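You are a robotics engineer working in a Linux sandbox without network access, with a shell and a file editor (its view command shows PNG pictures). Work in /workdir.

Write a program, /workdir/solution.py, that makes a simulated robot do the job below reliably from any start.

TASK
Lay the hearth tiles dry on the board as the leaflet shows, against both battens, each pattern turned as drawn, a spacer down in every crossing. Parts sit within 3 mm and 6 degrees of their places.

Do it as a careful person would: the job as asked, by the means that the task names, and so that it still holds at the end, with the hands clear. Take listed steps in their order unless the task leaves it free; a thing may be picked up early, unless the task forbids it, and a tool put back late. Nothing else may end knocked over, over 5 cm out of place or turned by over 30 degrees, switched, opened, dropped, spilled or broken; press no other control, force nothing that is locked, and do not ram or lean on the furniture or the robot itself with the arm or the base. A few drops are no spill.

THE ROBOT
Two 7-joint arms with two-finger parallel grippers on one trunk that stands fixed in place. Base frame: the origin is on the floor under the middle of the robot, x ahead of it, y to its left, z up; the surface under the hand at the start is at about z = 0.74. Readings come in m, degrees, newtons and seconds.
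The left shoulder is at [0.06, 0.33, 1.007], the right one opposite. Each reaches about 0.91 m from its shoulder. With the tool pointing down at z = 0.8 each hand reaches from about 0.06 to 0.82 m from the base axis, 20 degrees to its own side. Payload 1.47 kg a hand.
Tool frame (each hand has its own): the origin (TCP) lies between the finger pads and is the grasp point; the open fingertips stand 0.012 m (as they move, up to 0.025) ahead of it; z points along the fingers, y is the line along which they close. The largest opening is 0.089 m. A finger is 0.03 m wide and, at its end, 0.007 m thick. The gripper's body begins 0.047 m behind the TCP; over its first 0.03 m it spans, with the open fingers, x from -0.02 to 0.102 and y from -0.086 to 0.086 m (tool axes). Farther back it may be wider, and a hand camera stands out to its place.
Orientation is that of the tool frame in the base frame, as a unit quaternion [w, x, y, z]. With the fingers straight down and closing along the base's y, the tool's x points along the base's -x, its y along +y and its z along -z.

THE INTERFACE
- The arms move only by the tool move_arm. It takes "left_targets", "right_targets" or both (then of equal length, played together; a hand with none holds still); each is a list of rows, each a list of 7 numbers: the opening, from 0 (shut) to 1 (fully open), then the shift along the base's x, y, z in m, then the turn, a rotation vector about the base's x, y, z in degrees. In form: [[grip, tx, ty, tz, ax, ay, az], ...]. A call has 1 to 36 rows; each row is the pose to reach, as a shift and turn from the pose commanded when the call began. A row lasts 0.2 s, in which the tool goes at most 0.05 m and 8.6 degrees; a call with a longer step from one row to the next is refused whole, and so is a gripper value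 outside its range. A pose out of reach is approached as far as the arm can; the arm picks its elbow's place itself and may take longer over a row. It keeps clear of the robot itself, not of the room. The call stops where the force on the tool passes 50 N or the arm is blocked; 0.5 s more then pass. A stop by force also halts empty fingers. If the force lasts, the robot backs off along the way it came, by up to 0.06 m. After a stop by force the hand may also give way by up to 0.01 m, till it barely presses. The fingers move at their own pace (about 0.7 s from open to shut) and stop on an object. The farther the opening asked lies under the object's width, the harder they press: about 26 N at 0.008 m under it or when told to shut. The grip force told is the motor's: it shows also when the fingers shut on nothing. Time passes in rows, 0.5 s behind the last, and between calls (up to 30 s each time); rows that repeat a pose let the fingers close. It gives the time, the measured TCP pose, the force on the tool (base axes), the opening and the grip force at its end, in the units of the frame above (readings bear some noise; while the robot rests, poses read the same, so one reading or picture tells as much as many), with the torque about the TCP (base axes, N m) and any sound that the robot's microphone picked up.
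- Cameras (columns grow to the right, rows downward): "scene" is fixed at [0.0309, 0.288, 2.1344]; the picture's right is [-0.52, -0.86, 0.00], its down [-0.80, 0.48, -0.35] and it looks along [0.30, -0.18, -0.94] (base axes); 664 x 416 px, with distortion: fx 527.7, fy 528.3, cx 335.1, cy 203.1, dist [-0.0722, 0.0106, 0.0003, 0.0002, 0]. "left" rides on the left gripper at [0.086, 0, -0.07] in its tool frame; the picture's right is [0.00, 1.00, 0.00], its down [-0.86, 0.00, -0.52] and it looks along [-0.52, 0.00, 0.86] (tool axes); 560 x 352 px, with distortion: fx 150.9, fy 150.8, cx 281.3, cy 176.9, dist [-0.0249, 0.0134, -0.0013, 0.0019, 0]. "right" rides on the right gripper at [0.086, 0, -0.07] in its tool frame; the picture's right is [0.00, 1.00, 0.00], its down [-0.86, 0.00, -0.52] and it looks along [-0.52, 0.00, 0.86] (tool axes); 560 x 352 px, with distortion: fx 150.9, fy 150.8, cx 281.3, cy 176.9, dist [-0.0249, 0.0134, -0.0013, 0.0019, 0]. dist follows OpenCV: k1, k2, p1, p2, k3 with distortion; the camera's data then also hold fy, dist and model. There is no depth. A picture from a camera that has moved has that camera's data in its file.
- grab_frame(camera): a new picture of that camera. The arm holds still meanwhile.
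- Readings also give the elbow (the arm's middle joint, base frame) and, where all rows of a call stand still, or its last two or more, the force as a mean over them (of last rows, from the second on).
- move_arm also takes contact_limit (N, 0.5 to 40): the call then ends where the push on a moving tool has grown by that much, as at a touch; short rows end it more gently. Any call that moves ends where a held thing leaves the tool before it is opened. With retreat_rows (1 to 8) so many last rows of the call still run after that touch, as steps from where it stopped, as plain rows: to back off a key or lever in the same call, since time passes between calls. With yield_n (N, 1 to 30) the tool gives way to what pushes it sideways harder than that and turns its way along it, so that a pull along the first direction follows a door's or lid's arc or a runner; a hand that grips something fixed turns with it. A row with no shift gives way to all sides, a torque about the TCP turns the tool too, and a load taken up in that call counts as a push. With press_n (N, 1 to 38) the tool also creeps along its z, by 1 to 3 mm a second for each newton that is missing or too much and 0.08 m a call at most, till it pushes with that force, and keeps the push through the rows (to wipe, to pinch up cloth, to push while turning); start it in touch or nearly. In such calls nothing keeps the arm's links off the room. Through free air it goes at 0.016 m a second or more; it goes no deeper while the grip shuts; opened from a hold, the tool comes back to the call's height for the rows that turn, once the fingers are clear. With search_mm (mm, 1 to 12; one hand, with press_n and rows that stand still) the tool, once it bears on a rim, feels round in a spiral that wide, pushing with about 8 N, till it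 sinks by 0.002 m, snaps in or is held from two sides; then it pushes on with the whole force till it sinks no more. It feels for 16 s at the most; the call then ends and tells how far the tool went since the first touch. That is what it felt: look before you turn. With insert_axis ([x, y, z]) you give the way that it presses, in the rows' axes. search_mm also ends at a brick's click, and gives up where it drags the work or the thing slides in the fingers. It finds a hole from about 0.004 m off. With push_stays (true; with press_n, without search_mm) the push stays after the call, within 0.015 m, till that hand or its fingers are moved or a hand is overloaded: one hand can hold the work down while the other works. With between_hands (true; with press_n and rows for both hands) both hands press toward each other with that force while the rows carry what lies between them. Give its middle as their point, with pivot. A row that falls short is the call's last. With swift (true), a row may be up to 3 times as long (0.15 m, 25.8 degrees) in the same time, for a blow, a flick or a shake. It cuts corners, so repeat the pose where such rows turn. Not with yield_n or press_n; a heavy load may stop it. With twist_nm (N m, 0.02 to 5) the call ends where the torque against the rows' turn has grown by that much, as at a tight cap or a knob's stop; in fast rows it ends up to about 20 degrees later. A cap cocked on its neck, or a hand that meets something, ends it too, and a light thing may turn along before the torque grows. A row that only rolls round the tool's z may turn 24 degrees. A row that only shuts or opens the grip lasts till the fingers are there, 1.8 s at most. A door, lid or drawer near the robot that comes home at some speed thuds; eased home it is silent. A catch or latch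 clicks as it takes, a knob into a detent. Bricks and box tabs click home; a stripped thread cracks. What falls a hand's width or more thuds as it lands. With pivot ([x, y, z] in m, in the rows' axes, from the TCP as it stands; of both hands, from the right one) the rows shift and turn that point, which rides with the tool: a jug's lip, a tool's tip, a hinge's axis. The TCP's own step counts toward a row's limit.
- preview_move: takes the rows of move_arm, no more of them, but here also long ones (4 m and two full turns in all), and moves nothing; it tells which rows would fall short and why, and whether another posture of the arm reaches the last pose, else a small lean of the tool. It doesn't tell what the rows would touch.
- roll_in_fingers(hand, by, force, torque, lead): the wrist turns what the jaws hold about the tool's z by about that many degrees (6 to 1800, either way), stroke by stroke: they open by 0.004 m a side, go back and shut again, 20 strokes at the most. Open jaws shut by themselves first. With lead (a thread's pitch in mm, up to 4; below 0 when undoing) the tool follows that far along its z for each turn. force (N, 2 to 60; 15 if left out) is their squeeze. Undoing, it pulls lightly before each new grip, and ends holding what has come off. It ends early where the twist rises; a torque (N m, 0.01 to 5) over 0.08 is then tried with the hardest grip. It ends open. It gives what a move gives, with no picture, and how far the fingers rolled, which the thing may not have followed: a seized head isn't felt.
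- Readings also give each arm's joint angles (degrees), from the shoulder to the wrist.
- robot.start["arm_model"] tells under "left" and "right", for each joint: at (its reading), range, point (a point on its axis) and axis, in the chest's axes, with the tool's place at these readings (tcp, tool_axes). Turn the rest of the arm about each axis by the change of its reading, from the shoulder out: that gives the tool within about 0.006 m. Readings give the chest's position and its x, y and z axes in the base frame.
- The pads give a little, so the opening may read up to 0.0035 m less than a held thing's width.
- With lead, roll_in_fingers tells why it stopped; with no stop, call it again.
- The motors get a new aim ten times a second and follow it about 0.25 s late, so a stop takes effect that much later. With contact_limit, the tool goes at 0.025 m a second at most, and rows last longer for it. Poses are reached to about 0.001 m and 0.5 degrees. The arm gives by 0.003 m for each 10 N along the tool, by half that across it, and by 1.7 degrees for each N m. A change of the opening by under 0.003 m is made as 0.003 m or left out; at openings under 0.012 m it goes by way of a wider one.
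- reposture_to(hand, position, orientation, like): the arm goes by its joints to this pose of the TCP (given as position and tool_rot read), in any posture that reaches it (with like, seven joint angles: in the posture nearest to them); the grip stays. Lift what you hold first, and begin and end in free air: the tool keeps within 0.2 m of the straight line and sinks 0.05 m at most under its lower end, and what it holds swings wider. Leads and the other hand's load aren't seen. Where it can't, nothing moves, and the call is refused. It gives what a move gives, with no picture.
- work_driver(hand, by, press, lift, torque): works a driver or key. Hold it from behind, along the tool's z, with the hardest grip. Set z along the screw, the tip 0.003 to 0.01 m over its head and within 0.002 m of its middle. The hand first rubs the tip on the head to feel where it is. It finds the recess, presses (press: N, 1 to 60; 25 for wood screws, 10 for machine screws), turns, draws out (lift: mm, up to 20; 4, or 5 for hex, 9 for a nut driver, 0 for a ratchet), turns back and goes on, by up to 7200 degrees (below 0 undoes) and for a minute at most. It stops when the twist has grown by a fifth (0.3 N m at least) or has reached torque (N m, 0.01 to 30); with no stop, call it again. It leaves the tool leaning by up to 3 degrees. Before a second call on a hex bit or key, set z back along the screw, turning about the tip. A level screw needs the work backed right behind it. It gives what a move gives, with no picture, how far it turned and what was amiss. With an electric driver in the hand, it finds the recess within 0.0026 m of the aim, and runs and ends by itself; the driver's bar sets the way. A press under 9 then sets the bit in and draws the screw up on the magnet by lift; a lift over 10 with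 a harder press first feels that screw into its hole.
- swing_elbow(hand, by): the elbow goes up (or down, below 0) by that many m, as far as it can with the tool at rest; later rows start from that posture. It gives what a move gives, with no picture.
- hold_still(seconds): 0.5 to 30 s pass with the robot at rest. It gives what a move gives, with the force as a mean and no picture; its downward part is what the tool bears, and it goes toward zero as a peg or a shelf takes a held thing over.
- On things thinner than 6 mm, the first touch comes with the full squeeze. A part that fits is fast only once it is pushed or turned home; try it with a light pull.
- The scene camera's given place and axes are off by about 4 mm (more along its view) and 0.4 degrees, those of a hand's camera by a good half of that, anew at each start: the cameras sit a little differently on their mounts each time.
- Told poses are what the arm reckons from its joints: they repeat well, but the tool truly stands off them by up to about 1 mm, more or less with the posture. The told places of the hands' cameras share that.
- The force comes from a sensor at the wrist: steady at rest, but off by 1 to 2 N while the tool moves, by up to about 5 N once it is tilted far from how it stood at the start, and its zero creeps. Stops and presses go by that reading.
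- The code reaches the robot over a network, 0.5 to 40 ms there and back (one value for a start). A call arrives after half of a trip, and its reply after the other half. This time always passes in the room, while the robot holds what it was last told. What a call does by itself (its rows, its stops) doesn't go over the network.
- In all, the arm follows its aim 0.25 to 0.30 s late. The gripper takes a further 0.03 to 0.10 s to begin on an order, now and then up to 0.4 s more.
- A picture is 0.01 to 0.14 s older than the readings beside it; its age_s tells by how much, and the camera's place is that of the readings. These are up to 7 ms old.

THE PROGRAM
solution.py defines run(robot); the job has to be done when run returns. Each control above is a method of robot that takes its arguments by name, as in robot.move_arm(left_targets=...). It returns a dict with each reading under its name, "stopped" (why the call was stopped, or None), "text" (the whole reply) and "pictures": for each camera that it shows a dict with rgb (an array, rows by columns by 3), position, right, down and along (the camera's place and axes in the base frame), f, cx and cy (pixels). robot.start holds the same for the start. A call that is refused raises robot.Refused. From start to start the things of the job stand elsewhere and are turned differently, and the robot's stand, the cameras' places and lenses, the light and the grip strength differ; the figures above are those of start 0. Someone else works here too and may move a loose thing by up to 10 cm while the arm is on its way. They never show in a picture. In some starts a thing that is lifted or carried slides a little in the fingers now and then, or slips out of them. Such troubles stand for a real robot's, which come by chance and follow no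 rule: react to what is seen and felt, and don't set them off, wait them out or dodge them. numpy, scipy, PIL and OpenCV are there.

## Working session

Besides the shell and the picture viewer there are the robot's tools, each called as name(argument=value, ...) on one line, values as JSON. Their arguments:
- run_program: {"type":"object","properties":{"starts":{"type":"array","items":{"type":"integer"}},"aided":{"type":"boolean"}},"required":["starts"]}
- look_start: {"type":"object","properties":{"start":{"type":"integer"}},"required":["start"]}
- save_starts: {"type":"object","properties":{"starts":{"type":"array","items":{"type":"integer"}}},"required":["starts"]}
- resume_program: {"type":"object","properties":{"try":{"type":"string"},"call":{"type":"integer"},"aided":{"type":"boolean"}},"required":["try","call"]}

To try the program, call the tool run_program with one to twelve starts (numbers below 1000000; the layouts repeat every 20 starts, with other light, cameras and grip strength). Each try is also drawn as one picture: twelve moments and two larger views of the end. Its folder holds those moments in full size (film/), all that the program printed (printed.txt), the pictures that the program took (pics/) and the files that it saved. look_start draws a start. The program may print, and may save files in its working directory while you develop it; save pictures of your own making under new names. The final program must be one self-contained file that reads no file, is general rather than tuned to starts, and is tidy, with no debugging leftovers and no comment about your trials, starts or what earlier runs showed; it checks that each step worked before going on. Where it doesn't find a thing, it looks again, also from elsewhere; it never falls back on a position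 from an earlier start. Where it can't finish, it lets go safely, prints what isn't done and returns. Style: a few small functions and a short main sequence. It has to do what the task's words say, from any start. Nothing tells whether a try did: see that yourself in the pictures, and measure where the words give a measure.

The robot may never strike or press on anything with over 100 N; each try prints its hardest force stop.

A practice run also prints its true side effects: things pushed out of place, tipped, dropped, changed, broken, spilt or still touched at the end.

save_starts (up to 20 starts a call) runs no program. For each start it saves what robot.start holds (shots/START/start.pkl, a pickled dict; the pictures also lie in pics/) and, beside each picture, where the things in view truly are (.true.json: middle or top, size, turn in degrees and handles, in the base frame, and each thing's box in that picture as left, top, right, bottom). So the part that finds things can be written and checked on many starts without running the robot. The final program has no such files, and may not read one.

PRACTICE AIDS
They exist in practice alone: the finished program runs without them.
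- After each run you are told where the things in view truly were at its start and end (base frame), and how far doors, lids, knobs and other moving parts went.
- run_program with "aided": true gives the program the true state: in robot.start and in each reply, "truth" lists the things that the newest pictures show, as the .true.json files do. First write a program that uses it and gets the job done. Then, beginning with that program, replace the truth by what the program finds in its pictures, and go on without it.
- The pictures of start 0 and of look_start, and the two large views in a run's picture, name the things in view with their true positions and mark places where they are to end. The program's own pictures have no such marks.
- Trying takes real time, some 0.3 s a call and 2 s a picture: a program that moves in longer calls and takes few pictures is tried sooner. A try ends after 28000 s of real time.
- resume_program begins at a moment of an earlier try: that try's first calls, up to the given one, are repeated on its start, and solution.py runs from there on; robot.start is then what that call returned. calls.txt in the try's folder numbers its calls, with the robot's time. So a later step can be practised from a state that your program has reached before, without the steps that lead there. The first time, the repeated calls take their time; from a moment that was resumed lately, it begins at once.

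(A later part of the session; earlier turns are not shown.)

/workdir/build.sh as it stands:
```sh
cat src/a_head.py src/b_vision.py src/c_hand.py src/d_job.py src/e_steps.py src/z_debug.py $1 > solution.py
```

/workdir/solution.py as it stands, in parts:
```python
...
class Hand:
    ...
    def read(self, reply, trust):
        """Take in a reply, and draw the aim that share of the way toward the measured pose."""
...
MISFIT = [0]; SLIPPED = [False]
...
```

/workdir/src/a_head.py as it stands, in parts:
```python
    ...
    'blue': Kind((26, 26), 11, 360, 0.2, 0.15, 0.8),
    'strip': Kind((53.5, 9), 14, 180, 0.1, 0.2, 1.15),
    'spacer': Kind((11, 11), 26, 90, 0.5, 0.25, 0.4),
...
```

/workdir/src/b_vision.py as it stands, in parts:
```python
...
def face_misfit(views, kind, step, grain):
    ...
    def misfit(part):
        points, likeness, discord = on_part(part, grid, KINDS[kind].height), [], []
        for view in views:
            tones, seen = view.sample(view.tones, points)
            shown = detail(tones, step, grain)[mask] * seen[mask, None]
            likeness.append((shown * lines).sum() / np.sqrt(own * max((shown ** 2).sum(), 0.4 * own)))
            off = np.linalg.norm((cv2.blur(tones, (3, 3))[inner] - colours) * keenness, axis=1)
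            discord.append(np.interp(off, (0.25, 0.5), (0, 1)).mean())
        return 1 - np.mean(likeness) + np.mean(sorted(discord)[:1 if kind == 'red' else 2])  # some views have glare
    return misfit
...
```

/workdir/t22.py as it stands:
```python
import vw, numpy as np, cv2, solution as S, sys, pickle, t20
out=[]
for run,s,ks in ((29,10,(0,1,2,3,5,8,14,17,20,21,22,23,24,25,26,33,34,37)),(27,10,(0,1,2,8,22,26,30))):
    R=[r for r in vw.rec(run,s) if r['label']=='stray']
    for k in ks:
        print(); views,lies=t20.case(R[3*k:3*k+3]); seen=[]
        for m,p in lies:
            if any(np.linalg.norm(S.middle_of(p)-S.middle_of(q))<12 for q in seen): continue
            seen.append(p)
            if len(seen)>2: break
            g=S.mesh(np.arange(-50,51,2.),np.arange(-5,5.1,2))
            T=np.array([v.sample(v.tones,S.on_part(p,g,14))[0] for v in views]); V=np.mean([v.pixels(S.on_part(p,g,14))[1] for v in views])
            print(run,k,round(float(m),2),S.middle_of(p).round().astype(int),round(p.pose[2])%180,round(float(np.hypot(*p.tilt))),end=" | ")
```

View /workdir/view/x.png

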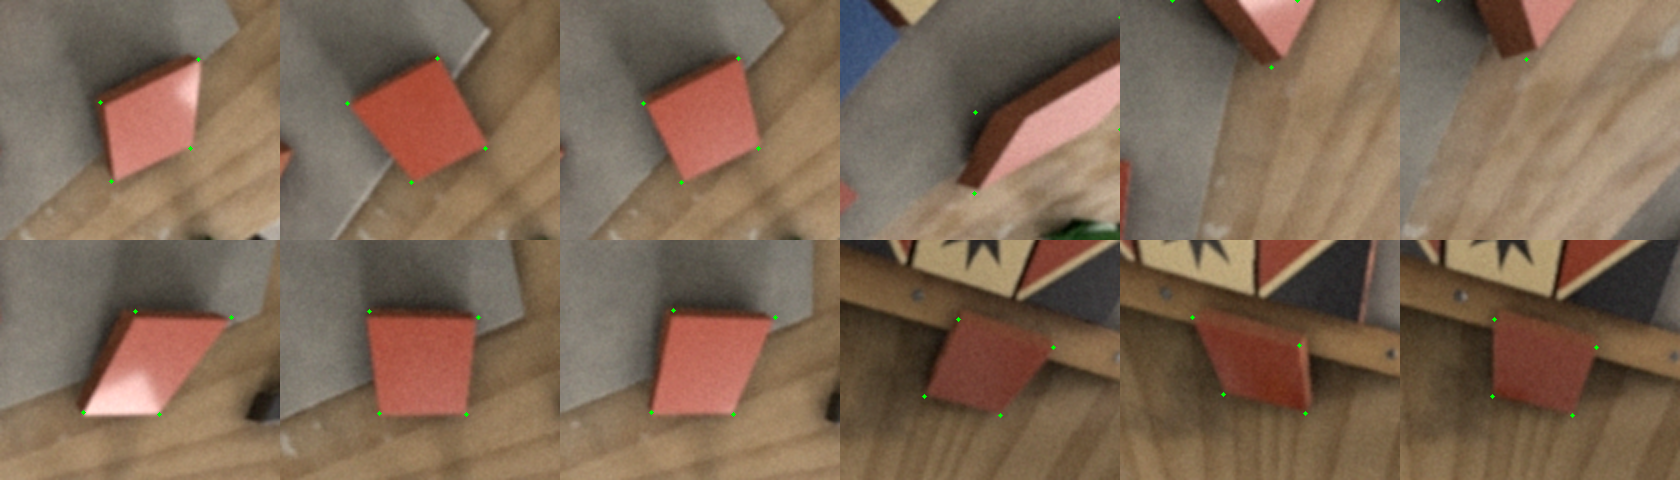

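```bash
cd /workdir && sed -i "s/np.mean(sorted(discord)\[:1 if kind == 'red' else 2\])  # some views have glare/min(discord)  # glare spoils the colours in some views/" src/b_vision.py && sh build.sh && sed -i 's/^for run,s,ks in .*/for run,s,ks in ((29,10,(0,2,14,20,21,22,23,24,25,26)),(27,10,(0,1,2,8,22,26)),(34,10,(1,7,15,16))):/' t22.py && python t22.py
```

```text
29 0 0.79 [ 424 -143  766] 149 13 | 29 0 1.1 [ 419 -153  759] 169 0 | 
29 2 0.87 [ 438 -191  755] 155 11 | 29 2 1.24 [ 467 -204  747] 154 0 | 
29 14 1.02 [ 438 -192  754] 159 14 | 29 14 1.04 [ 418 -184  756] 159 16 | 
29 20 0.66 [ 437 -188  755] 161 15 | 29 20 1.15 [ 457 -197  747] 164 0 | 
29 21 1.07 [ 443 -196  747] 167 0 | 29 21 1.27 [571 -94 770] 49 0 | 
29 22 1.16 [564 -98 770] 49 0 | 29 22 1.18 [ 545 -118  770] 48 14 | 
29 23 1.45 [ 560 -102  770] 49 0 | 29 23 1.48 [577 -79 769] 47 26 | 
29 24 1.45 [537  28 770] 139 0 | 29 24 1.5 [ 556 -103  770] 49 0 | 
29 25 1.39 [561 -95 770] 50 0 | 29 25 1.42 [533  33 770] 140 0 | 
29 26 1.26 [542  25 770] 141 0 | 29 26 1.29 [552  17 770] 141 0 | 
27 0 0.84 [ 419 -156  759] 7 0 | 
27 1 0.75 [ 418 -152  759] 4 0 | 27 1 0.77 [ 438 -151  759] 4 0 | 
27 2 1.27 [ 398 -136  769] 142 14 | 27 2 1.33 [ 370 -132  770] 94 14 | 
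27 8 0.73 [ 429 -152  759] 5 0 | 27 8 1.17 [ 398 -132  770] 143 14 | 
27 22 0.68 [ 417 -163  759] 16 0 | 27 22 1.01 [ 391 -132  770] 143 15 | 
27 26 0.91 [ 427 -183  753] 3 42 | 
34 1 0.87 [ 407 -151  763] 10 5 | 34 1 1.01 [ 417 -139  759] 8 0 | 
34 7 0.9 [ 424 -312  747] 46 0 | 
34 15 0.55 [332 214 747] 147 0 | 
34 16 0.97 [449  26 770] 23 0 | 34 16 1.18 [453  15 777] 21 44 | 
```

```bash
cd /workdir && sed -i 's/0.1, 0.2, 1.15),/0.1, 0.2, 1.1),/' src/a_head.py && cat > final.py <<'E'
"""Concatenate the sources without the debugging lines."""
import re
out=[]
for f in 'a_head b_vision c_hand d_job e_steps'.split():
    for l in open(f'src/{f}.py').read().split('\n')[:-1]:
        s=l.strip()
        if re.match(r'(log\(|record\(|MISFIT|debug_|if .*: log\(|for view in views: record)',s): continue
        out.append(l)
s='\n'.join(out)+'\n'
assert not re.search(r'\blog\(\'|record\(|MISFIT|debug|true_error|true_near',s)
open('solution.py','w').write(s)
E
python final.py && python -m pyflakes solution.py; python -c "import solution"; wc solution.py; awk 'length>120' solution.py | wc -l; sh build.sh; cp -r src src_v4; ls runs/035_start8 | grep -v records
rm -rf runs/031_start10 runs/03[023]_start10/pics runs/029_start10/pics runs/02[456]_*/pics; df -h /workdir | tail -1
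```

```text
 1483  9121 71758 solution.py
7
calls.txt
film
film.png
log.txt
pics
printed.txt
solution.py
survey19.png
survey264.png
survey283.png
survey300.png
/dev/vda        252G  2.3G   79G   3% /
python3.13: No module named pyflakes
```

run_program(starts=[36,39,21,22])

```text
start 36: the program ran to its end; ended at 1238 s after 627 calls; force stops 0; side effects: none; picture: runs/036_start36/film.png
truly, at the start (base frame, m): tile layout board middle [0.635, 0.052, 0.75], turned -91.0 degrees; black and red corner tile middle [0.587, 0.414, 0.745], turned -73.0 degrees; plain red tile middle [0.524, 0.236, 0.745], turned 0.0 degrees; plain red tile middle [0.534, -0.254, 0.745], turned -51.0 degrees; black and red corner tile middle [0.54, -0.168, 0.745], turned 4.0 degrees; beige star tile middle [0.742, -0.222, 0.745], turned 173.0 degrees; blue half rosette tile middle [0.725, 0.269, 0.745], turned 117.0 degrees; blue half rosette tile middle [0.621, -0.146, 0.745], turned -2.0 degrees; beige star tile middle [0.497, 0.324, 0.745], turned 122.0 degrees; black and red corner tile middle [0.611, 0.255, 0.745], turned -131.0 degrees; plain red tile middle [0.717, 0.408, 0.745], turned -63.0 degrees; plain red tile middle [0.618, -0.237, 0.745], turned -76.0 degrees; black and red corner tile middle [0.721, -0.123, 0.745], turned -3.0 degrees; green tile spacer middle [0.391, 0.101, 0.753], turned 57.0 degrees; green tile spacer middle [0.4, 0.057, 0.753], turned -98.0 degrees; green tile spacer middle [0.466, 0.041, 0.753], turned -78.0 degrees
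truly, at the end (base frame, m): tile layout board middle [0.635, 0.052, 0.75], turned -91.0 degrees; black and red corner tile middle [0.594, 0.135, 0.758], turned -2.0 degrees; plain red tile middle [0.702, 0.076, 0.758], turned -1.0 degrees; plain red tile middle [0.591, 0.024, 0.758], turned -2.0 degrees; black and red corner tile middle [0.699, -0.034, 0.758], turned 179.0 degrees; beige star tile middle [0.644, -0.033, 0.758], turned 179.0 degrees; blue half rosette tile middle [0.647, 0.078, 0.758], turned -91.0 degrees; blue half rosette tile middle [0.646, 0.023, 0.758], turned 88.0 degrees; beige star tile middle [0.648, 0.133, 0.758], turned 89.0 degrees; black and red corner tile middle [0.703, 0.132, 0.758], turned -91.0 degrees; plain red tile middle [0.591, 0.079, 0.758], turned -91.0 degrees; plain red tile middle [0.701, 0.022, 0.758], turned -91.0 degrees; black and red corner tile middle [0.589, -0.031, 0.758], turned 89.0 degrees; green tile spacer middle [0.62, 0.106, 0.768], turned 89.0 degrees; green tile spacer middle [0.619, 0.051, 0.768], turned -92.0 degrees; green tile spacer middle [0.675, 0.104, 0.768], turned -91.0 degrees

start 39: the program ran to its end; ended at 1722 s after 867 calls; force stops 0; side effects: none; picture: runs/036_start39/film.png
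truly, at the start (base frame, m): tile layout board middle [0.465, 0.09, 0.75], turned -90.0 degrees; black and red corner tile middle [0.488, 0.408, 0.745], turned -15.0 degrees; plain red tile middle [0.381, 0.32, 0.745], turned 127.0 degrees; plain red tile middle [0.413, -0.213, 0.745], turned 26.0 degrees; black and red corner tile middle [0.37, -0.119, 0.745], turned 1.0 degrees; beige star tile middle [0.657, -0.196, 0.745], turned 110.0 degrees; blue half rosette tile middle [0.584, 0.273, 0.745], turned -79.0 degrees; blue half rosette tile middle [0.462, -0.12, 0.745], turned -3.0 degrees; beige star tile middle [0.393, 0.412, 0.745], turned 134.0 degrees; black and red corner tile middle [0.467, 0.284, 0.745], turned -82.0 degrees; plain red tile middle [0.59, 0.356, 0.745], turned -61.0 degrees; plain red tile middle [0.56, -0.195, 0.745], turned 138.0 degrees; black and red corner tile middle [0.578, -0.096, 0.745], turned 7.0 degrees; green tile spacer middle [0.289, 0.246, 0.753], turned -58.0 degrees; green tile spacer middle [0.309, 0.19, 0.753], turned -81.0 degrees; green tile spacer middle [0.301, 0.054, 0.753], turned -33.0 degrees
truly, at the end (base frame, m): tile layout board middle [0.465, 0.09, 0.75], turned -90.0 degrees; black and red corner tile middle [0.422, 0.172, 0.758], turned 0.0 degrees; plain red tile middle [0.422, 0.116, 0.758], turned 90.0 degrees; beige star tile middle [0.476, 0.006, 0.758], turned 180.0 degrees; blue half rosette tile middle [0.476, 0.061, 0.758], turned 90.0 degrees; blue half rosette tile middle [0.476, 0.117, 0.758], turned -91.0 degrees; beige star tile middle [0.477, 0.172, 0.758], turned 90.0 degrees; black and red corner tile middle [0.531, 0.172, 0.758], turned -90.0 degrees; plain red tile middle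 [0.531, 0.116, 0.758], turned -90.0 degrees; plain red tile middle [0.531, 0.062, 0.758], turned -180.0 degrees; black and red corner tile middle [0.531, 0.006, 0.758], turned 180.0 degrees; green tile spacer middle [0.504, 0.144, 0.768], turned -90.0 degrees; green tile spacer middle [0.504, 0.089, 0.768], turned 0.0 degrees; green tile spacer middle [0.449, 0.144, 0.768], turned -90.0 degrees; green tile spacer middle [0.504, 0.033, 0.768], turned 0.0 degrees; green tile spacer middle [0.449, 0.089, 0.768], turned -180.0 degrees

start 21: the program ran to its end; ended at 1502 s after 764 calls; force stops 0; side effects: none; picture: runs/036_start21/film.png
truly, at the start (base frame, m): tile layout board middle [0.525, -0.019, 0.75], turned -91.0 degrees; black and red corner tile middle [0.491, 0.275, 0.745], turned -88.0 degrees; plain red tile middle [0.406, 0.194, 0.745], turned -5.0 degrees; plain red tile middle [0.42, -0.285, 0.745], turned -89.0 degrees; black and red corner tile middle [0.343, -0.221, 0.745], turned 59.0 degrees; beige star tile middle [0.636, -0.304, 0.745], turned -47.0 degrees; blue half rosette tile middle [0.723, 0.154, 0.745], turned 57.0 degrees; blue half rosette tile middle [0.463, -0.215, 0.745], turned -1.0 degrees; beige star tile middle [0.326, 0.215, 0.745], turned -72.0 degrees; black and red corner tile middle [0.558, 0.169, 0.745], turned -69.0 degrees; plain red tile middle [0.708, 0.236, 0.745], turned 180.0 degrees; plain red tile middle [0.552, -0.272, 0.745], turned 88.0 degrees; black and red corner tile middle [0.575, -0.197, 0.745], turned -5.0 degrees; green tile spacer middle [0.317, 0.071, 0.753], turned 22.0 degrees; green tile spacer middle [0.325, 0.119, 0.753], turned -160.0 degrees; green tile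 spacer middle [0.371, 0.061, 0.753], turned -100.0 degrees
truly, at the end (base frame, m): tile layout board middle [0.525, -0.019, 0.75], turned -91.0 degrees; black and red corner tile middle [0.483, 0.064, 0.758], turned -2.0 degrees; plain red tile middle [0.592, 0.006, 0.758], turned -1.0 degrees; plain red tile middle [0.482, 0.009, 0.758], turned -91.0 degrees; black and red corner tile middle [0.479, -0.101, 0.758], turned 88.0 degrees; beige star tile middle [0.534, -0.103, 0.758], turned -2.0 degrees; blue half rosette tile middle [0.536, -0.048, 0.758], turned 89.0 degrees; blue half rosette tile middle [0.537, 0.008, 0.758], turned -92.0 degrees; beige star tile middle [0.538, 0.063, 0.758], turned -92.0 degrees; black and red corner tile middle [0.593, 0.061, 0.758], turned -92.0 degrees; plain red tile middle [0.48, -0.046, 0.758], turned 178.0 degrees; plain red tile middle [0.591, -0.049, 0.758], turned 89.0 degrees; black and red corner tile middle [0.589, -0.104, 0.758], turned 179.0 degrees; green tile spacer middle [0.51, 0.036, 0.768], turned -2.0 degrees; green tile spacer middle [0.508, -0.074, 0.768], turned 178.0 degrees; green tile spacer middle [0.565, 0.035, 0.768], turned -91.0 degrees

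start 22: the program ran to its end; ended at 1340 s after 662 calls; force stops 0; side effects: none; picture: runs/036_start22/film.png
truly, at the start (base frame, m): tile layout board middle [0.533, -0.02, 0.75], turned -87.0 degrees; black and red corner tile middle [0.554, 0.26, 0.745], turned -106.0 degrees; plain red tile middle [0.373, 0.176, 0.745], turned -153.0 degrees; plain red tile middle [0.43, -0.3, 0.745], turned -79.0 degrees; black and red corner tile middle [0.334, -0.194, 0.745], turned 34.0 degrees; beige star tile middle [0.707, -0.192, 0.745], turned 16.0 degrees; blue half rosette tile middle [0.639, 0.197, 0.745], turned -62.0 degrees; blue half rosette tile middle [0.476, -0.212, 0.745], turned 1.0 degrees; beige star tile middle [0.319, 0.256, 0.745], turned -90.0 degrees; black and red corner tile middle [0.469, 0.192, 0.745], turned -74.0 degrees; plain red tile middle [0.654, 0.313, 0.745], turned 176.0 degrees; plain red tile middle [0.532, -0.293, 0.745], turned -58.0 degrees; black and red corner tile middle [0.618, -0.243, 0.745], turned -7.0 degrees; green tile spacer middle [0.303, 0.191, 0.753], turned 59.0 degrees; green tile spacer middle [0.367, 0.068, 0.753], turned 54.0 degrees; green tile spacer middle [0.309, 0.093, 0.753], turned 150.0 degrees
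truly, at the end (base frame, m): tile layout board middle [0.533, -0.02, 0.75], turned -87.0 degrees; black and red corner tile middle [0.484, 0.058, 0.758], turned 3.0 degrees; plain red tile middle [0.597, 0.009, 0.758], turned -177.0 degrees; plain red tile middle [0.487, 0.004, 0.758], turned -87.0 degrees; black and red corner tile middle [0.495, -0.106, 0.758], turned 93.0 degrees; beige star tile middle [0.549, -0.103, 0.758], turned 4.0 degrees; blue half rosette tile middle [0.542, 0.006, 0.758], turned -87.0 degrees; blue half rosette tile middle [0.546, -0.048, 0.758], turned 94.0 degrees; beige star tile middle [0.539, 0.062, 0.758], turned -87.0 degrees; black and red corner tile middle [0.594, 0.065, 0.758], turned -87.0 degrees; plain red tile middle [0.491, -0.052, 0.758], turned -176.0 degrees; plain red tile middle [0.6, -0.045, 0.758], turned 3.0 degrees; black and red corner tile middle [0.604, -0.1, 0.758], turned -177.0 degrees; green tile spacer middle [0.521, -0.078, 0.768], turned 4.0 degrees; green tile spacer middle [0.568, 0.035, 0.768], turned 93.0 degrees; green tile spacer middle [0.513, 0.032, 0.768], turned -177.0 degrees
```

```bash
cd /workdir; ls; ls runs | tail -12; cat lg.sh; wc -l src/*.py
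```

```text
__pycache__
build.sh
cal.pkl
ed.py
final.py
geo.py
lg.sh
mkbench.py
mos.py
pics
plib.py
probe1.py
probe2.py
probe3.py
probe4.py
probe5.py
runs
shots
solution.py
src
src_v1
src_v2
src_v3
src_v4
start0
t1.py
t10.py
t11.py
t12.py
t13.py
t14.py
t15.py
t16.py
t17.py
t18.py
t19.py
t2.py
t20.py
t21.py
t22.py
t23.py
t24.py
t25.py
t3.py
t4.py
t5.py
t6.py
t7.py
t8.py
t9.py
tv1.py
tv2.py
tv3.py
tv4.py
tv5.py
tv6.py
tv7.py
tv8.py
tv9.py
view
vw.py
027_start8
028_start8
029_start10
030_start10
032_start10
033_start10
034_start10
035_start8
036_start21
036_start22
036_start36
036_start39
for f in runs/$1_start*/log.txt; do echo "== $f"; grep -v "find_board\|choice\|crossing \[\|residuals\|insert 0 (0, 0) 9\|insert 0 (0, 0) 10" $f | grep -v "^\[[0-9]*\] \(corner\|red\|star\|blue\|spacer\|strip\) " | cut -c1-${2:-200}; cat $(dirname $f)/printed.txt; done
  114 src/a_head.py
  402 src/b_vision.py
  170 src/c_hand.py
  256 src/d_job.py
  579 src/e_steps.py
   38 src/hand0.py
   41 src/x_bench.py
   22 src/x_cal.py
   38 src/x_drag.py
   25 src/x_drop.py
   26 src/x_search.py
   65 src/z_debug.py
 1776 total
```

```bash
cd /workdir; sh lg.sh 036 170 | head -150
```

```text
== runs/036_start21/log.txt
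[11] survey [621.48  87.01 268.38] {'corner': 4, 'red': 4, 'star': 2, 'blue': 2, 'strip': 2, 'spacer': 6}
[35] gauge left 1.00 [-0.14  1.94 -0.36  0.27 -0.45  0.09] 0.15
[60] gauge right 0.40 [-1.29 -0.04 -2.05  0.17 -0.03 -0.03] 0.21
[78] survey [620.57  87.06 268.37] {'corner': 4, 'red': 4, 'star': 2, 'blue': 2, 'strip': 2, 'spacer': 6}
[102]   push left 1 0 0 from 15.83 0.00 0.15 STOPPED
[104]   LAID [-0.41  0.18] 0.00 0.20 
[128]   push left 1 0 0 from 7.21 0.00 0.26 STOPPED
[131]   LAID [-0.99 -0.42] 0.00 0.40 
[137] TROUBLE the fingers met something beside the red part
[144]   lies [(0.55, [523.0, -270.0, 746.0], -2, 0)] []
[167]   LAID [ 0.24 -0.41] 0.00 0.46 
[194]   LAID [0.19 0.19] 0.00 0.21 
[221]   LAID [ 0.19 -0.41] 0.00 0.13 
[249]   LAID [ 0.24 -0.99] 0.00 0.23 
[279]   LAID [ 0.21 -0.99] 0.00 0.22 
[280]   UNFOLD left [137.3, 41.0, -160.8, 145.9, 13.0, 73.9, -151.5]
[306]   UNFOLD right [-130.3, 64.2, 133.8, 142.8, -40.3, 91.6, -96.1]
[309]   LAID [ 0.21 -0.42] 0.00 0.12 
[322]   insert 0 (0, 0) 0.10
[328]   SEATED [ 0.41 -0.39] 3.60 0.45 -0.50
[395]   OPEN red [-1.7   0.46] 
[400]   DRAG right red [0.51 1.69] [-0.03 -0.32]
[402]   OPEN red [0.09 0.49] 
[404]   OPEN blue [-0.49 -0.71] 
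[409]   DRAG right blue [-0.69  0.51] [0.1  0.08]
[411]   OPEN blue [ 0.11 -0.71] 
[416]   DRAG right blue [-0.71 -0.09] [0.31 0.15]
[416] TROUBLE the spacer does not go into its crossing
[423]   lies [(0.08, [357.0, -136.0, 752.0], 39, 1)] []
[438]   insert 2 (-0.8, 0) 0.30
[441]   UNFOLD right [-130.4, 64.5, 134.1, 142.9, -40.3, 91.9, -96.2]
[447]   SEATED [-0.19 -0.41] 3.60 0.52 -0.90
[476]   insert 8 (-0.8, -0.7) 2.80
[482]   SEATED [ 0.41 -0.39] 3.60 0.46 -0.80
[511]   LAID [-1.01  0.18] 0.00 0.23 
[540]   LAID [ 0.2  -0.41] 0.00 0.48 
[541]   UNFOLD right [-119.0, 74.7, 131.9, 141.2, -47.1, 101.6, -87.2]
[571]   LAID [ 0.24 -1.  ] 0.00 0.46 
[598]   LAID [ 0.22 -0.99] 0.00 0.25 
[599]   UNFOLD right [-124.2, 70.0, 132.5, 142.1, -44.2, 96.6, -91.2]
[612]   insert 0 (0, 0) 0.00
[618]   SEATED [ 0.43 -0.99] 3.60 0.43 -1.30
[637]   insert 3 (0, 0.7) 0.50
[643]   SEATED [-0.79 -0.42] 4.80 0.44 -1.30
[657]   insert 0 (0, 0) 0.50
[663]   SEATED [ 1.03 -0.97] 3.60 0.43 -1.60
[682]   UNFOLD left [-135.6, 60.0, 135.9, 143.5, -37.0, 87.9, -100.1]
[692]   LAID [ 0.14 -1.86] 0.12 1.00 
[719]   LAID [-0.05 -2.26] 0.24 1.00 
[721]   CHECK corner [-0.19 -0.41] 0.00 0.29 
[723]   CHECK red [-0.81  0.18] 0.00 0.53 
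[725]   CHECK red [-0.21  0.19] 1.20 0.55 
[727]   CHECK corner [0.39 0.21] 0.00 0.28 
[729]   CHECK star [-0.19 -0.4 ] 0.00 0.22 
[731]   CHECK blue [-0.2   0.19] 1.20 0.41 
[733]   CHECK blue [-0.19 -0.4 ] 1.20 0.39 
[735]   board right [-0.16 -0.5  -0.05] 0.76 48
[735]   CHECK star [ 0.41 -0.39] 0.00 0.22 
[737]   CHECK spacer [ 0.43 -0.99] 3.60 0.43 
[739]   CHECK spacer [ 0.43 -0.99] 3.60 0.46 
[741]   CHECK spacer [ 1.02 -0.97] 3.60 0.39 
[743]   CHECK corner [-0.19 -0.4 ] 0.00 0.36 
[745]   CHECK red [ 0.42 -0.99] 1.20 0.57 
[747]   CHECK red [ 0.42 -0.99] 1.20 0.58 
[749]   CHECK corner [ 0.43 -0.99] 0.00 0.32 
[751]   board right [0.4  0.2  0.12] 0.75 56
[751]   CHECK spacer [ 0.44 -1.59] 6.00 0.40 
[753]   CHECK spacer [ 1.02 -0.98] 3.60 0.42 
[755]   CHECK spacer [ 1.64 -1.56] 6.00 0.40 
[757]   CHECK strip [ 0.28 -2.53] 0.04 1.00 
[759]   CHECK strip [ 0.23 -2.49] 0.18 1.00 
== runs/036_start22/log.txt
[11] survey [619.15  91.98 273.34] {'corner': 4, 'red': 4, 'star': 1, 'blue': 2, 'strip': 2, 'spacer': 6}
[35] gauge left 0.50 [-0.61 -0.83 -1.07 -0.23 -0.06 -0.11] 0.98
[61] gauge right 0.40 [ 2.12 -1.93 -1.11  0.18  0.41  0.02] 0.30
[79] survey [619.64  92.6  273.12] {'corner': 4, 'red': 4, 'star': 2, 'blue': 2, 'strip': 2, 'spacer': 6}
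[86]   board left [-0.   -1.68  0.22] 0.96 30
[105]   LAID [-0.38  0.21] 0.00 0.18 
[134]   LAID [-1.01 -0.39] 0.00 0.40 
[161]   LAID [-0.41  0.18] 0.00 0.43 
[168] STOP stopped in row 2 (right hand): the held thing left the tool; the commanded pose is now the measured one
[168] TROUBLE the right hand did not get through
[175]   lies [(0.23, [581.0, -168.0, 752.0], 98, 14)] []
[187]   board right [ 0.07 -0.   -0.35] 0.70 25
[197]   push right 1 0 0 from 7.82 0.00 0.18 STOPPED
[199]   LAID [ 0.19 -0.42] 0.00 0.19 
[228]   LAID [-0.34  0.21] 0.00 0.10 
[255]   LAID [-0.41  0.18] 0.00 0.24 
[263] STOP stopped in row 12 (right hand): the held thing left the tool; the commanded pose is now the measured one
[263] TROUBLE the right hand did not get through
[270]   lies [(0.25, [512.0, -133.0, 758.0], 52, 0)] []
[279]   UNFOLD right [-124.1, 70.5, 132.7, 142.4, -44.6, 97.0, -90.9]
[294]   LAID [-0.48 -0.39] 1.20 0.23 
[319]   LAID [ 0.12 -0.99] 0.00 0.12 
[332]   insert 0 (0, 0) 1.10
[338]   SEATED [-1.99  0.32] 2.40 0.55 -0.50
[352]   insert 0 (0, 0) 0.00
[358]   SEATED [-0.26 -0.99] 2.40 0.51 -0.50
[368]   board right [ 0.    0.53 -0.23] 0.72 41
[372]   insert 0 (0, 0) 1.20
[378]   SEATED [ 0.98 -0.45] 2.40 0.46 -0.20
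[407]   LAID [-1.51  0.25] 0.00 0.22 
[428]   UNFOLD right [-149.1, 50.3, 142.8, 144.6, -27.9, 80.6, -109.9]
[437]   LAID [ 0.12 -0.42] 0.00 0.44 
[469]   LAID [-1.01 -0.39] 0.00 0.43 
[495]   LAID [ 0.09 -1.02] 0.00 0.24 
[510]   insert 1 (0.8, 0) 0.50
[516]   SEATED [-0.22 -0.39] 2.40 0.44 -0.90
[531]   insert 1 (0.8, 0) 0.90
[537]   SEATED [-0.12  1.41] 2.40 0.56 -0.30
[550]   insert 0 (0, 0) 12.00
[552]   insert 1 (0.8, 0) 2.80
[558]   SEATED [ 0.87 -2.25] 2.40 0.42 -0.70
[589]   LAID [ 0.17 -1.72] 0.01 1.00 
[602]   UNFOLD right [-128.4, 65.8, 133.5, 142.5, -41.5, 93.2, -94.9]
[617]   LAID [-0.2  -2.33] 0.09 1.00 
[619]   CHECK corner [-0.19  0.21] 0.00 0.28 
[621]   board right [ 1.69  0.38 -0.22] 0.81 54
[621]   CHECK red [-1.39  0.28] 0.00 0.50 
[623]   CHECK red [-0.19  0.21] 1.20 0.54 
[625]   CHECK corner [ 0.38 -0.42] 0.00 0.28 
[627]   CHECK star [-0.19  0.21] 0.00 0.21 
[629]   CHECK blue [-0.79  0.24] 0.00 0.41 
[631]   CHECK blue [-0.26 -0.99] 1.20 0.40 
[633]   CHECK star [ 0.34 -1.02] 1.20 0.22 
[635]   board right [-0.5  -0.49  0.02] 0.76 60
[635]   CHECK spacer [-0.19  0.21] 2.40 0.43 
[637]   CHECK spacer [0.41 0.18] 2.40 0.40 
[639]   CHECK spacer [1.01 0.14] 2.40 0.39 
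[641]   CHECK corner [-0.82 -0.35] 0.00 0.38 
[643]   CHECK red [-0.22 -0.39] 0.00 0.63 
[645]   CHECK red [-0.29 -1.59] 0.00 0.61 
[647]   CHECK corner [ 0.31 -1.62] 1.20 0.32 
[649]   CHECK spacer [0.44 0.78] 3.60 0.39 
[651]   CHECK spacer [1.04 0.74] 3.60 0.38 
[653]   CHECK spacer [ 0.94 -1.05] 3.60 0.38 
[655]   CHECK strip [-0.08 -1.9 ] 0.11 1.00 
[657]   CHECK strip [ 0.39 -2.65] 0.09 1.00 
== runs/036_start36/log.txt
[11] survey [727.39 155.27 268.64] {'corner': 4, 'red': 4, 'star': 2, 'blue': 2, 'strip': 2, 'spacer': 6}
[35] gauge left 0.40 [-0.56 -0.48  1.15  0.26  0.24  0.1 ] 0.13
[61] gauge right 0.10 [-0.74  0.16  1.03  0.13 -0.07 -0.23] 0.21
[79] survey [729.8  156.16 268.52] {'corner': 4, 'red': 4, 'star': 2, 'blue': 2, 'strip': 2, 'spacer': 6}
[96]   push left 0 180 -6 from 8.79 0.00 0.10 
[104]   LAID [-0.98 -0.42] 0.00 0.15 
[121]   push left 0 180 -6 from 7.59 0.00 0.22 
[129]   LAID [-0.98 -0.42] 0.00 0.35 
[137]   board right [-1.73  0.32  0.05] 1.00 46
[143]   board right [-1.96  0.    0.1 ] 0.94 37
```

```bash
cd /workdir; sh lg.sh 036 170 | sed -n '150,400p' | grep -v CHECK
```

```text
[143]   board right [-1.96  0.    0.1 ] 0.94 37
[147]   push right 0 180 -12 from 17.99 0.00 0.24 
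[155]   LAID [0.19 0.21] 0.00 0.41 
[173]   push right 0 180 -6 from 6.99 0.00 0.12 
[181]   LAID [-0.41  0.21] 0.00 0.19 
[209]   LAID [ 0.22 -0.4 ] 0.00 0.12 
[235]   LAID [-0.98 -0.4 ] 0.00 0.20 
[262]   LAID [ 0.2  -0.39] 0.00 0.21 
[287]   LAID [-0.98 -1.  ] 0.00 0.14 
[300]   insert 0 (0, 0) 0.80
[306]   SEATED [-0.8   0.18] 3.60 0.52 -0.80
[319]   insert 0 (0, 0) 0.50
[325]   SEATED [-0.17 -1.  ] 4.80 0.50 -0.60
[339]   insert 0 (0, 0) 1.00
[345]   SEATED [0.4  0.21] 2.40 0.50 -0.42
[371]   LAID [-0.36 -1.02] 0.00 0.20 
[396]   LAID [-0.99 -0.4 ] 0.00 0.32 
[424]   LAID [-0.38 -1.  ] 0.00 0.40 
[431]   board right [ 0.81 -1.56 -0.18] 0.68 31
[449]   LAID [-0.38 -0.99] 0.00 0.24 
[463]   insert 0 (0, 0) 0.20
[469]   SEATED [-1.39 -0.44] 3.60 0.47 -0.60
[495]   insert 6 (0.8, -0.7) 0.10
[501]   SEATED [-0.17 -1.  ] 4.80 0.44 -0.60
[514]   insert 0 (0, 0) 1.90
[520]   SEATED [-0.19 -0.4 ] 3.60 0.51 0.30
[546]   LAID [ 0.1  -1.09] 0.09 1.00 
[576]   LAID [-0.34 -1.34] 0.42 1.00 
[626]   UNFOLD left [128.0, 43.4, -153.6, 145.6, 18.5, 75.7, -157.1]
== runs/036_start39/log.txt
[11] survey [558.73 197.54 269.77] {'corner': 4, 'red': 4, 'star': 2, 'blue': 2, 'strip': 2, 'spacer': 6}
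[35] gauge left 0.50 [-0.57  0.42 -4.83  0.25 -0.36  0.07] 0.20
[60] gauge right -0.50 [-0.38 -0.78  0.69  0.11 -0.49 -0.28] 0.49
[78] survey [557.34 198.01 270.  ] {'corner': 4, 'red': 4, 'star': 2, 'blue': 2, 'strip': 2, 'spacer': 6}
[102]   push left 1 0 0 from 15.20 0.00 0.15 STOPPED
[104]   LAID [-0.4  0.2] 0.00 0.18 
[127]   push left 1 0 0 from 15.20 0.00 0.29 STOPPED
[129]   LAID [-0.4  0.2] 0.00 0.37 
[157]   LAID [ 0.8 -0.4] 0.00 0.41 
[184]   board right [ 0.13  1.55 -0.3 ] 0.98 47
[184]   LAID [0.8 0.2] 0.00 0.19 
[214]   UNFOLD left [137.1, 41.3, -160.6, 146.2, 13.5, 73.8, -152.0]
[218]   LAID [ 0.2 -1.6] 0.00 0.10 
[245]   LAID [0.8 0.2] 0.00 0.25 
[269]   board left [-0.   -0.05 -0.08] 0.78 36
[275]   LAID [-0.4 -1. ] 0.00 0.20 
[284]   board right [1.69 0.53 0.05] 0.91 45
[303]   LAID [-0.4 -0.4] 0.00 0.12 
[320]   insert 2 (-0.8, 0) 0.00
[326]   SEATED [ 0.4 -0.4] 6.00 0.47 -0.60
[394]   OPEN red [-0.5  0.5] 
[399]   DRAG left red [0.5 0.5] [-0.34 -0.25]
[401]   OPEN red [1.9 0.5] 
[406]   DRAG left red [ 0.5 -1.9] [-0.02  0.48]
[408]   OPEN blue [-0.  -0.1] 
[410]   OPEN blue [ 0.7 -1.3] 
[415]   DRAG left blue [-1.3 -0.7] [ 0.21 -0.01]
[415] TROUBLE the spacer does not go into its crossing
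[422]   lies [(0.09, [302.0, 54.0, 752.0], 56, 1)] []
[432]   insert 0 (0, 0) 8.00
[434]   insert 1 (0.8, 0) 7.80
[436]   insert 2 (-0.8, 0) 7.90
[438]   insert 3 (0, 0.7) 7.90
[440]   insert 4 (0, -0.7) 7.80
[442]   insert 5 (0.8, 0.7) 7.80
[444]   insert 6 (0.8, -0.7) 7.90
[446]   insert 7 (-0.8, 0.7) 7.80
[448]   insert 8 (-0.8, -0.7) 7.90
[450]   insert 9 (1.6, 0) 7.90
[452]   insert 10 (-1.6, 0) 7.80
[454]   insert 11 (0, 1.4) 7.80
[456]   insert 12 (0, -1.4) 7.50
[458]   insert 13 (1.6, 0.7) 7.90
[460]   insert 14 (1.6, -0.7) 7.90
[462]   insert 15 (-1.6, 0.7) 7.80
[464]   insert 16 (-1.6, -0.7) 7.90
[466]   insert 17 (0.8, 1.4) 7.80
[468]   insert 18 (0.8, -1.4) 7.80
[470]   insert 19 (-0.8, 1.4) 7.80
[472]   insert 20 (-0.8, -1.4) 7.70
[474]   insert 21 (2.4, 0) 7.80
[476]   insert 22 (-2.4, 0) 7.90
[478]   insert 23 (1.6, 1.4) 7.90
[480]   insert 24 (1.6, -1.4) 7.70
[486]   OPEN red [-0.5  0.5] 
[491]   DRAG left red [0.5 0.5] [-0.47  0.03]
[493]   OPEN red [1.9 0.5] 
[498]   DRAG left red [ 0.5 -1.9] [0.08 0.13]
[500]   OPEN blue [-0.  -0.1] 
[502]   OPEN blue [ 0.1 -0.7] 
[507]   DRAG left blue [-0.7 -0.1] [ 0.17 -0.12]
[507] TROUBLE the spacer does not go into its crossing
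[514]   lies [(0.09, [303.0, 54.0, 752.0], 55, 0)] []
[524]   insert 0 (0, 0) 8.80
[532]   insert 4 (0, -0.7) -0.10
[538]   SEATED [ 1. -1.] 6.00 0.56 -0.50
[557]   insert 3 (0, 0.7) 0.40
[559]   UNFOLD left [-128.6, 65.2, 133.3, 142.4, -41.2, 93.0, -95.1]
[564]   SEATED [-0.2  0.2] 0.00 0.52 -0.50
[572]   board left [-0.6   1.53 -0.05] 1.00 43
[590]   LAID [-0.4 -1. ] 0.00 0.22 
[617]   UNFOLD left [137.8, 41.1, -161.2, 146.2, 13.1, 73.7, -151.7]
[621]   LAID [-0.4 -0.4] 0.00 0.42 
[632]   board right [ 0.33 -2.84  0.1 ] 0.98 51
[650]   LAID [0.8 0.2] 0.00 0.45 
[676]   LAID [ 1.4 -0.4] 0.00 0.25 
[697]   insert 4 (0, -0.7) 0.80
[703]   SEATED [-0.2 -1. ] 1.20 0.50 -0.60
[717]   insert 0 (0, 0) 0.50
[723]   SEATED [-0.2 -0.4] 6.00 0.42 -0.80
[742]   insert 3 (0, 0.7) 0.60
[748]   SEATED [0.4 0.2] 6.00 0.39 -0.60
[771]   board left [-0.    1.73 -0.02] 0.83 36
[777]   LAID [-0.55 -1.91] 0.03 1.00 
[788]   down -0.27 18.10
[792]   board right [ 0.04 -2.25  0.17] 1.00 60
[798]   board right [-0.01  1.56 -0.17] 1.00 36
[804]   LAID [ 0.91 -1.4 ] 0.03 1.00 
[805]   UNFOLD right [-127.2, 67.2, 133.1, 142.5, -42.3, 94.1, -93.8]
```

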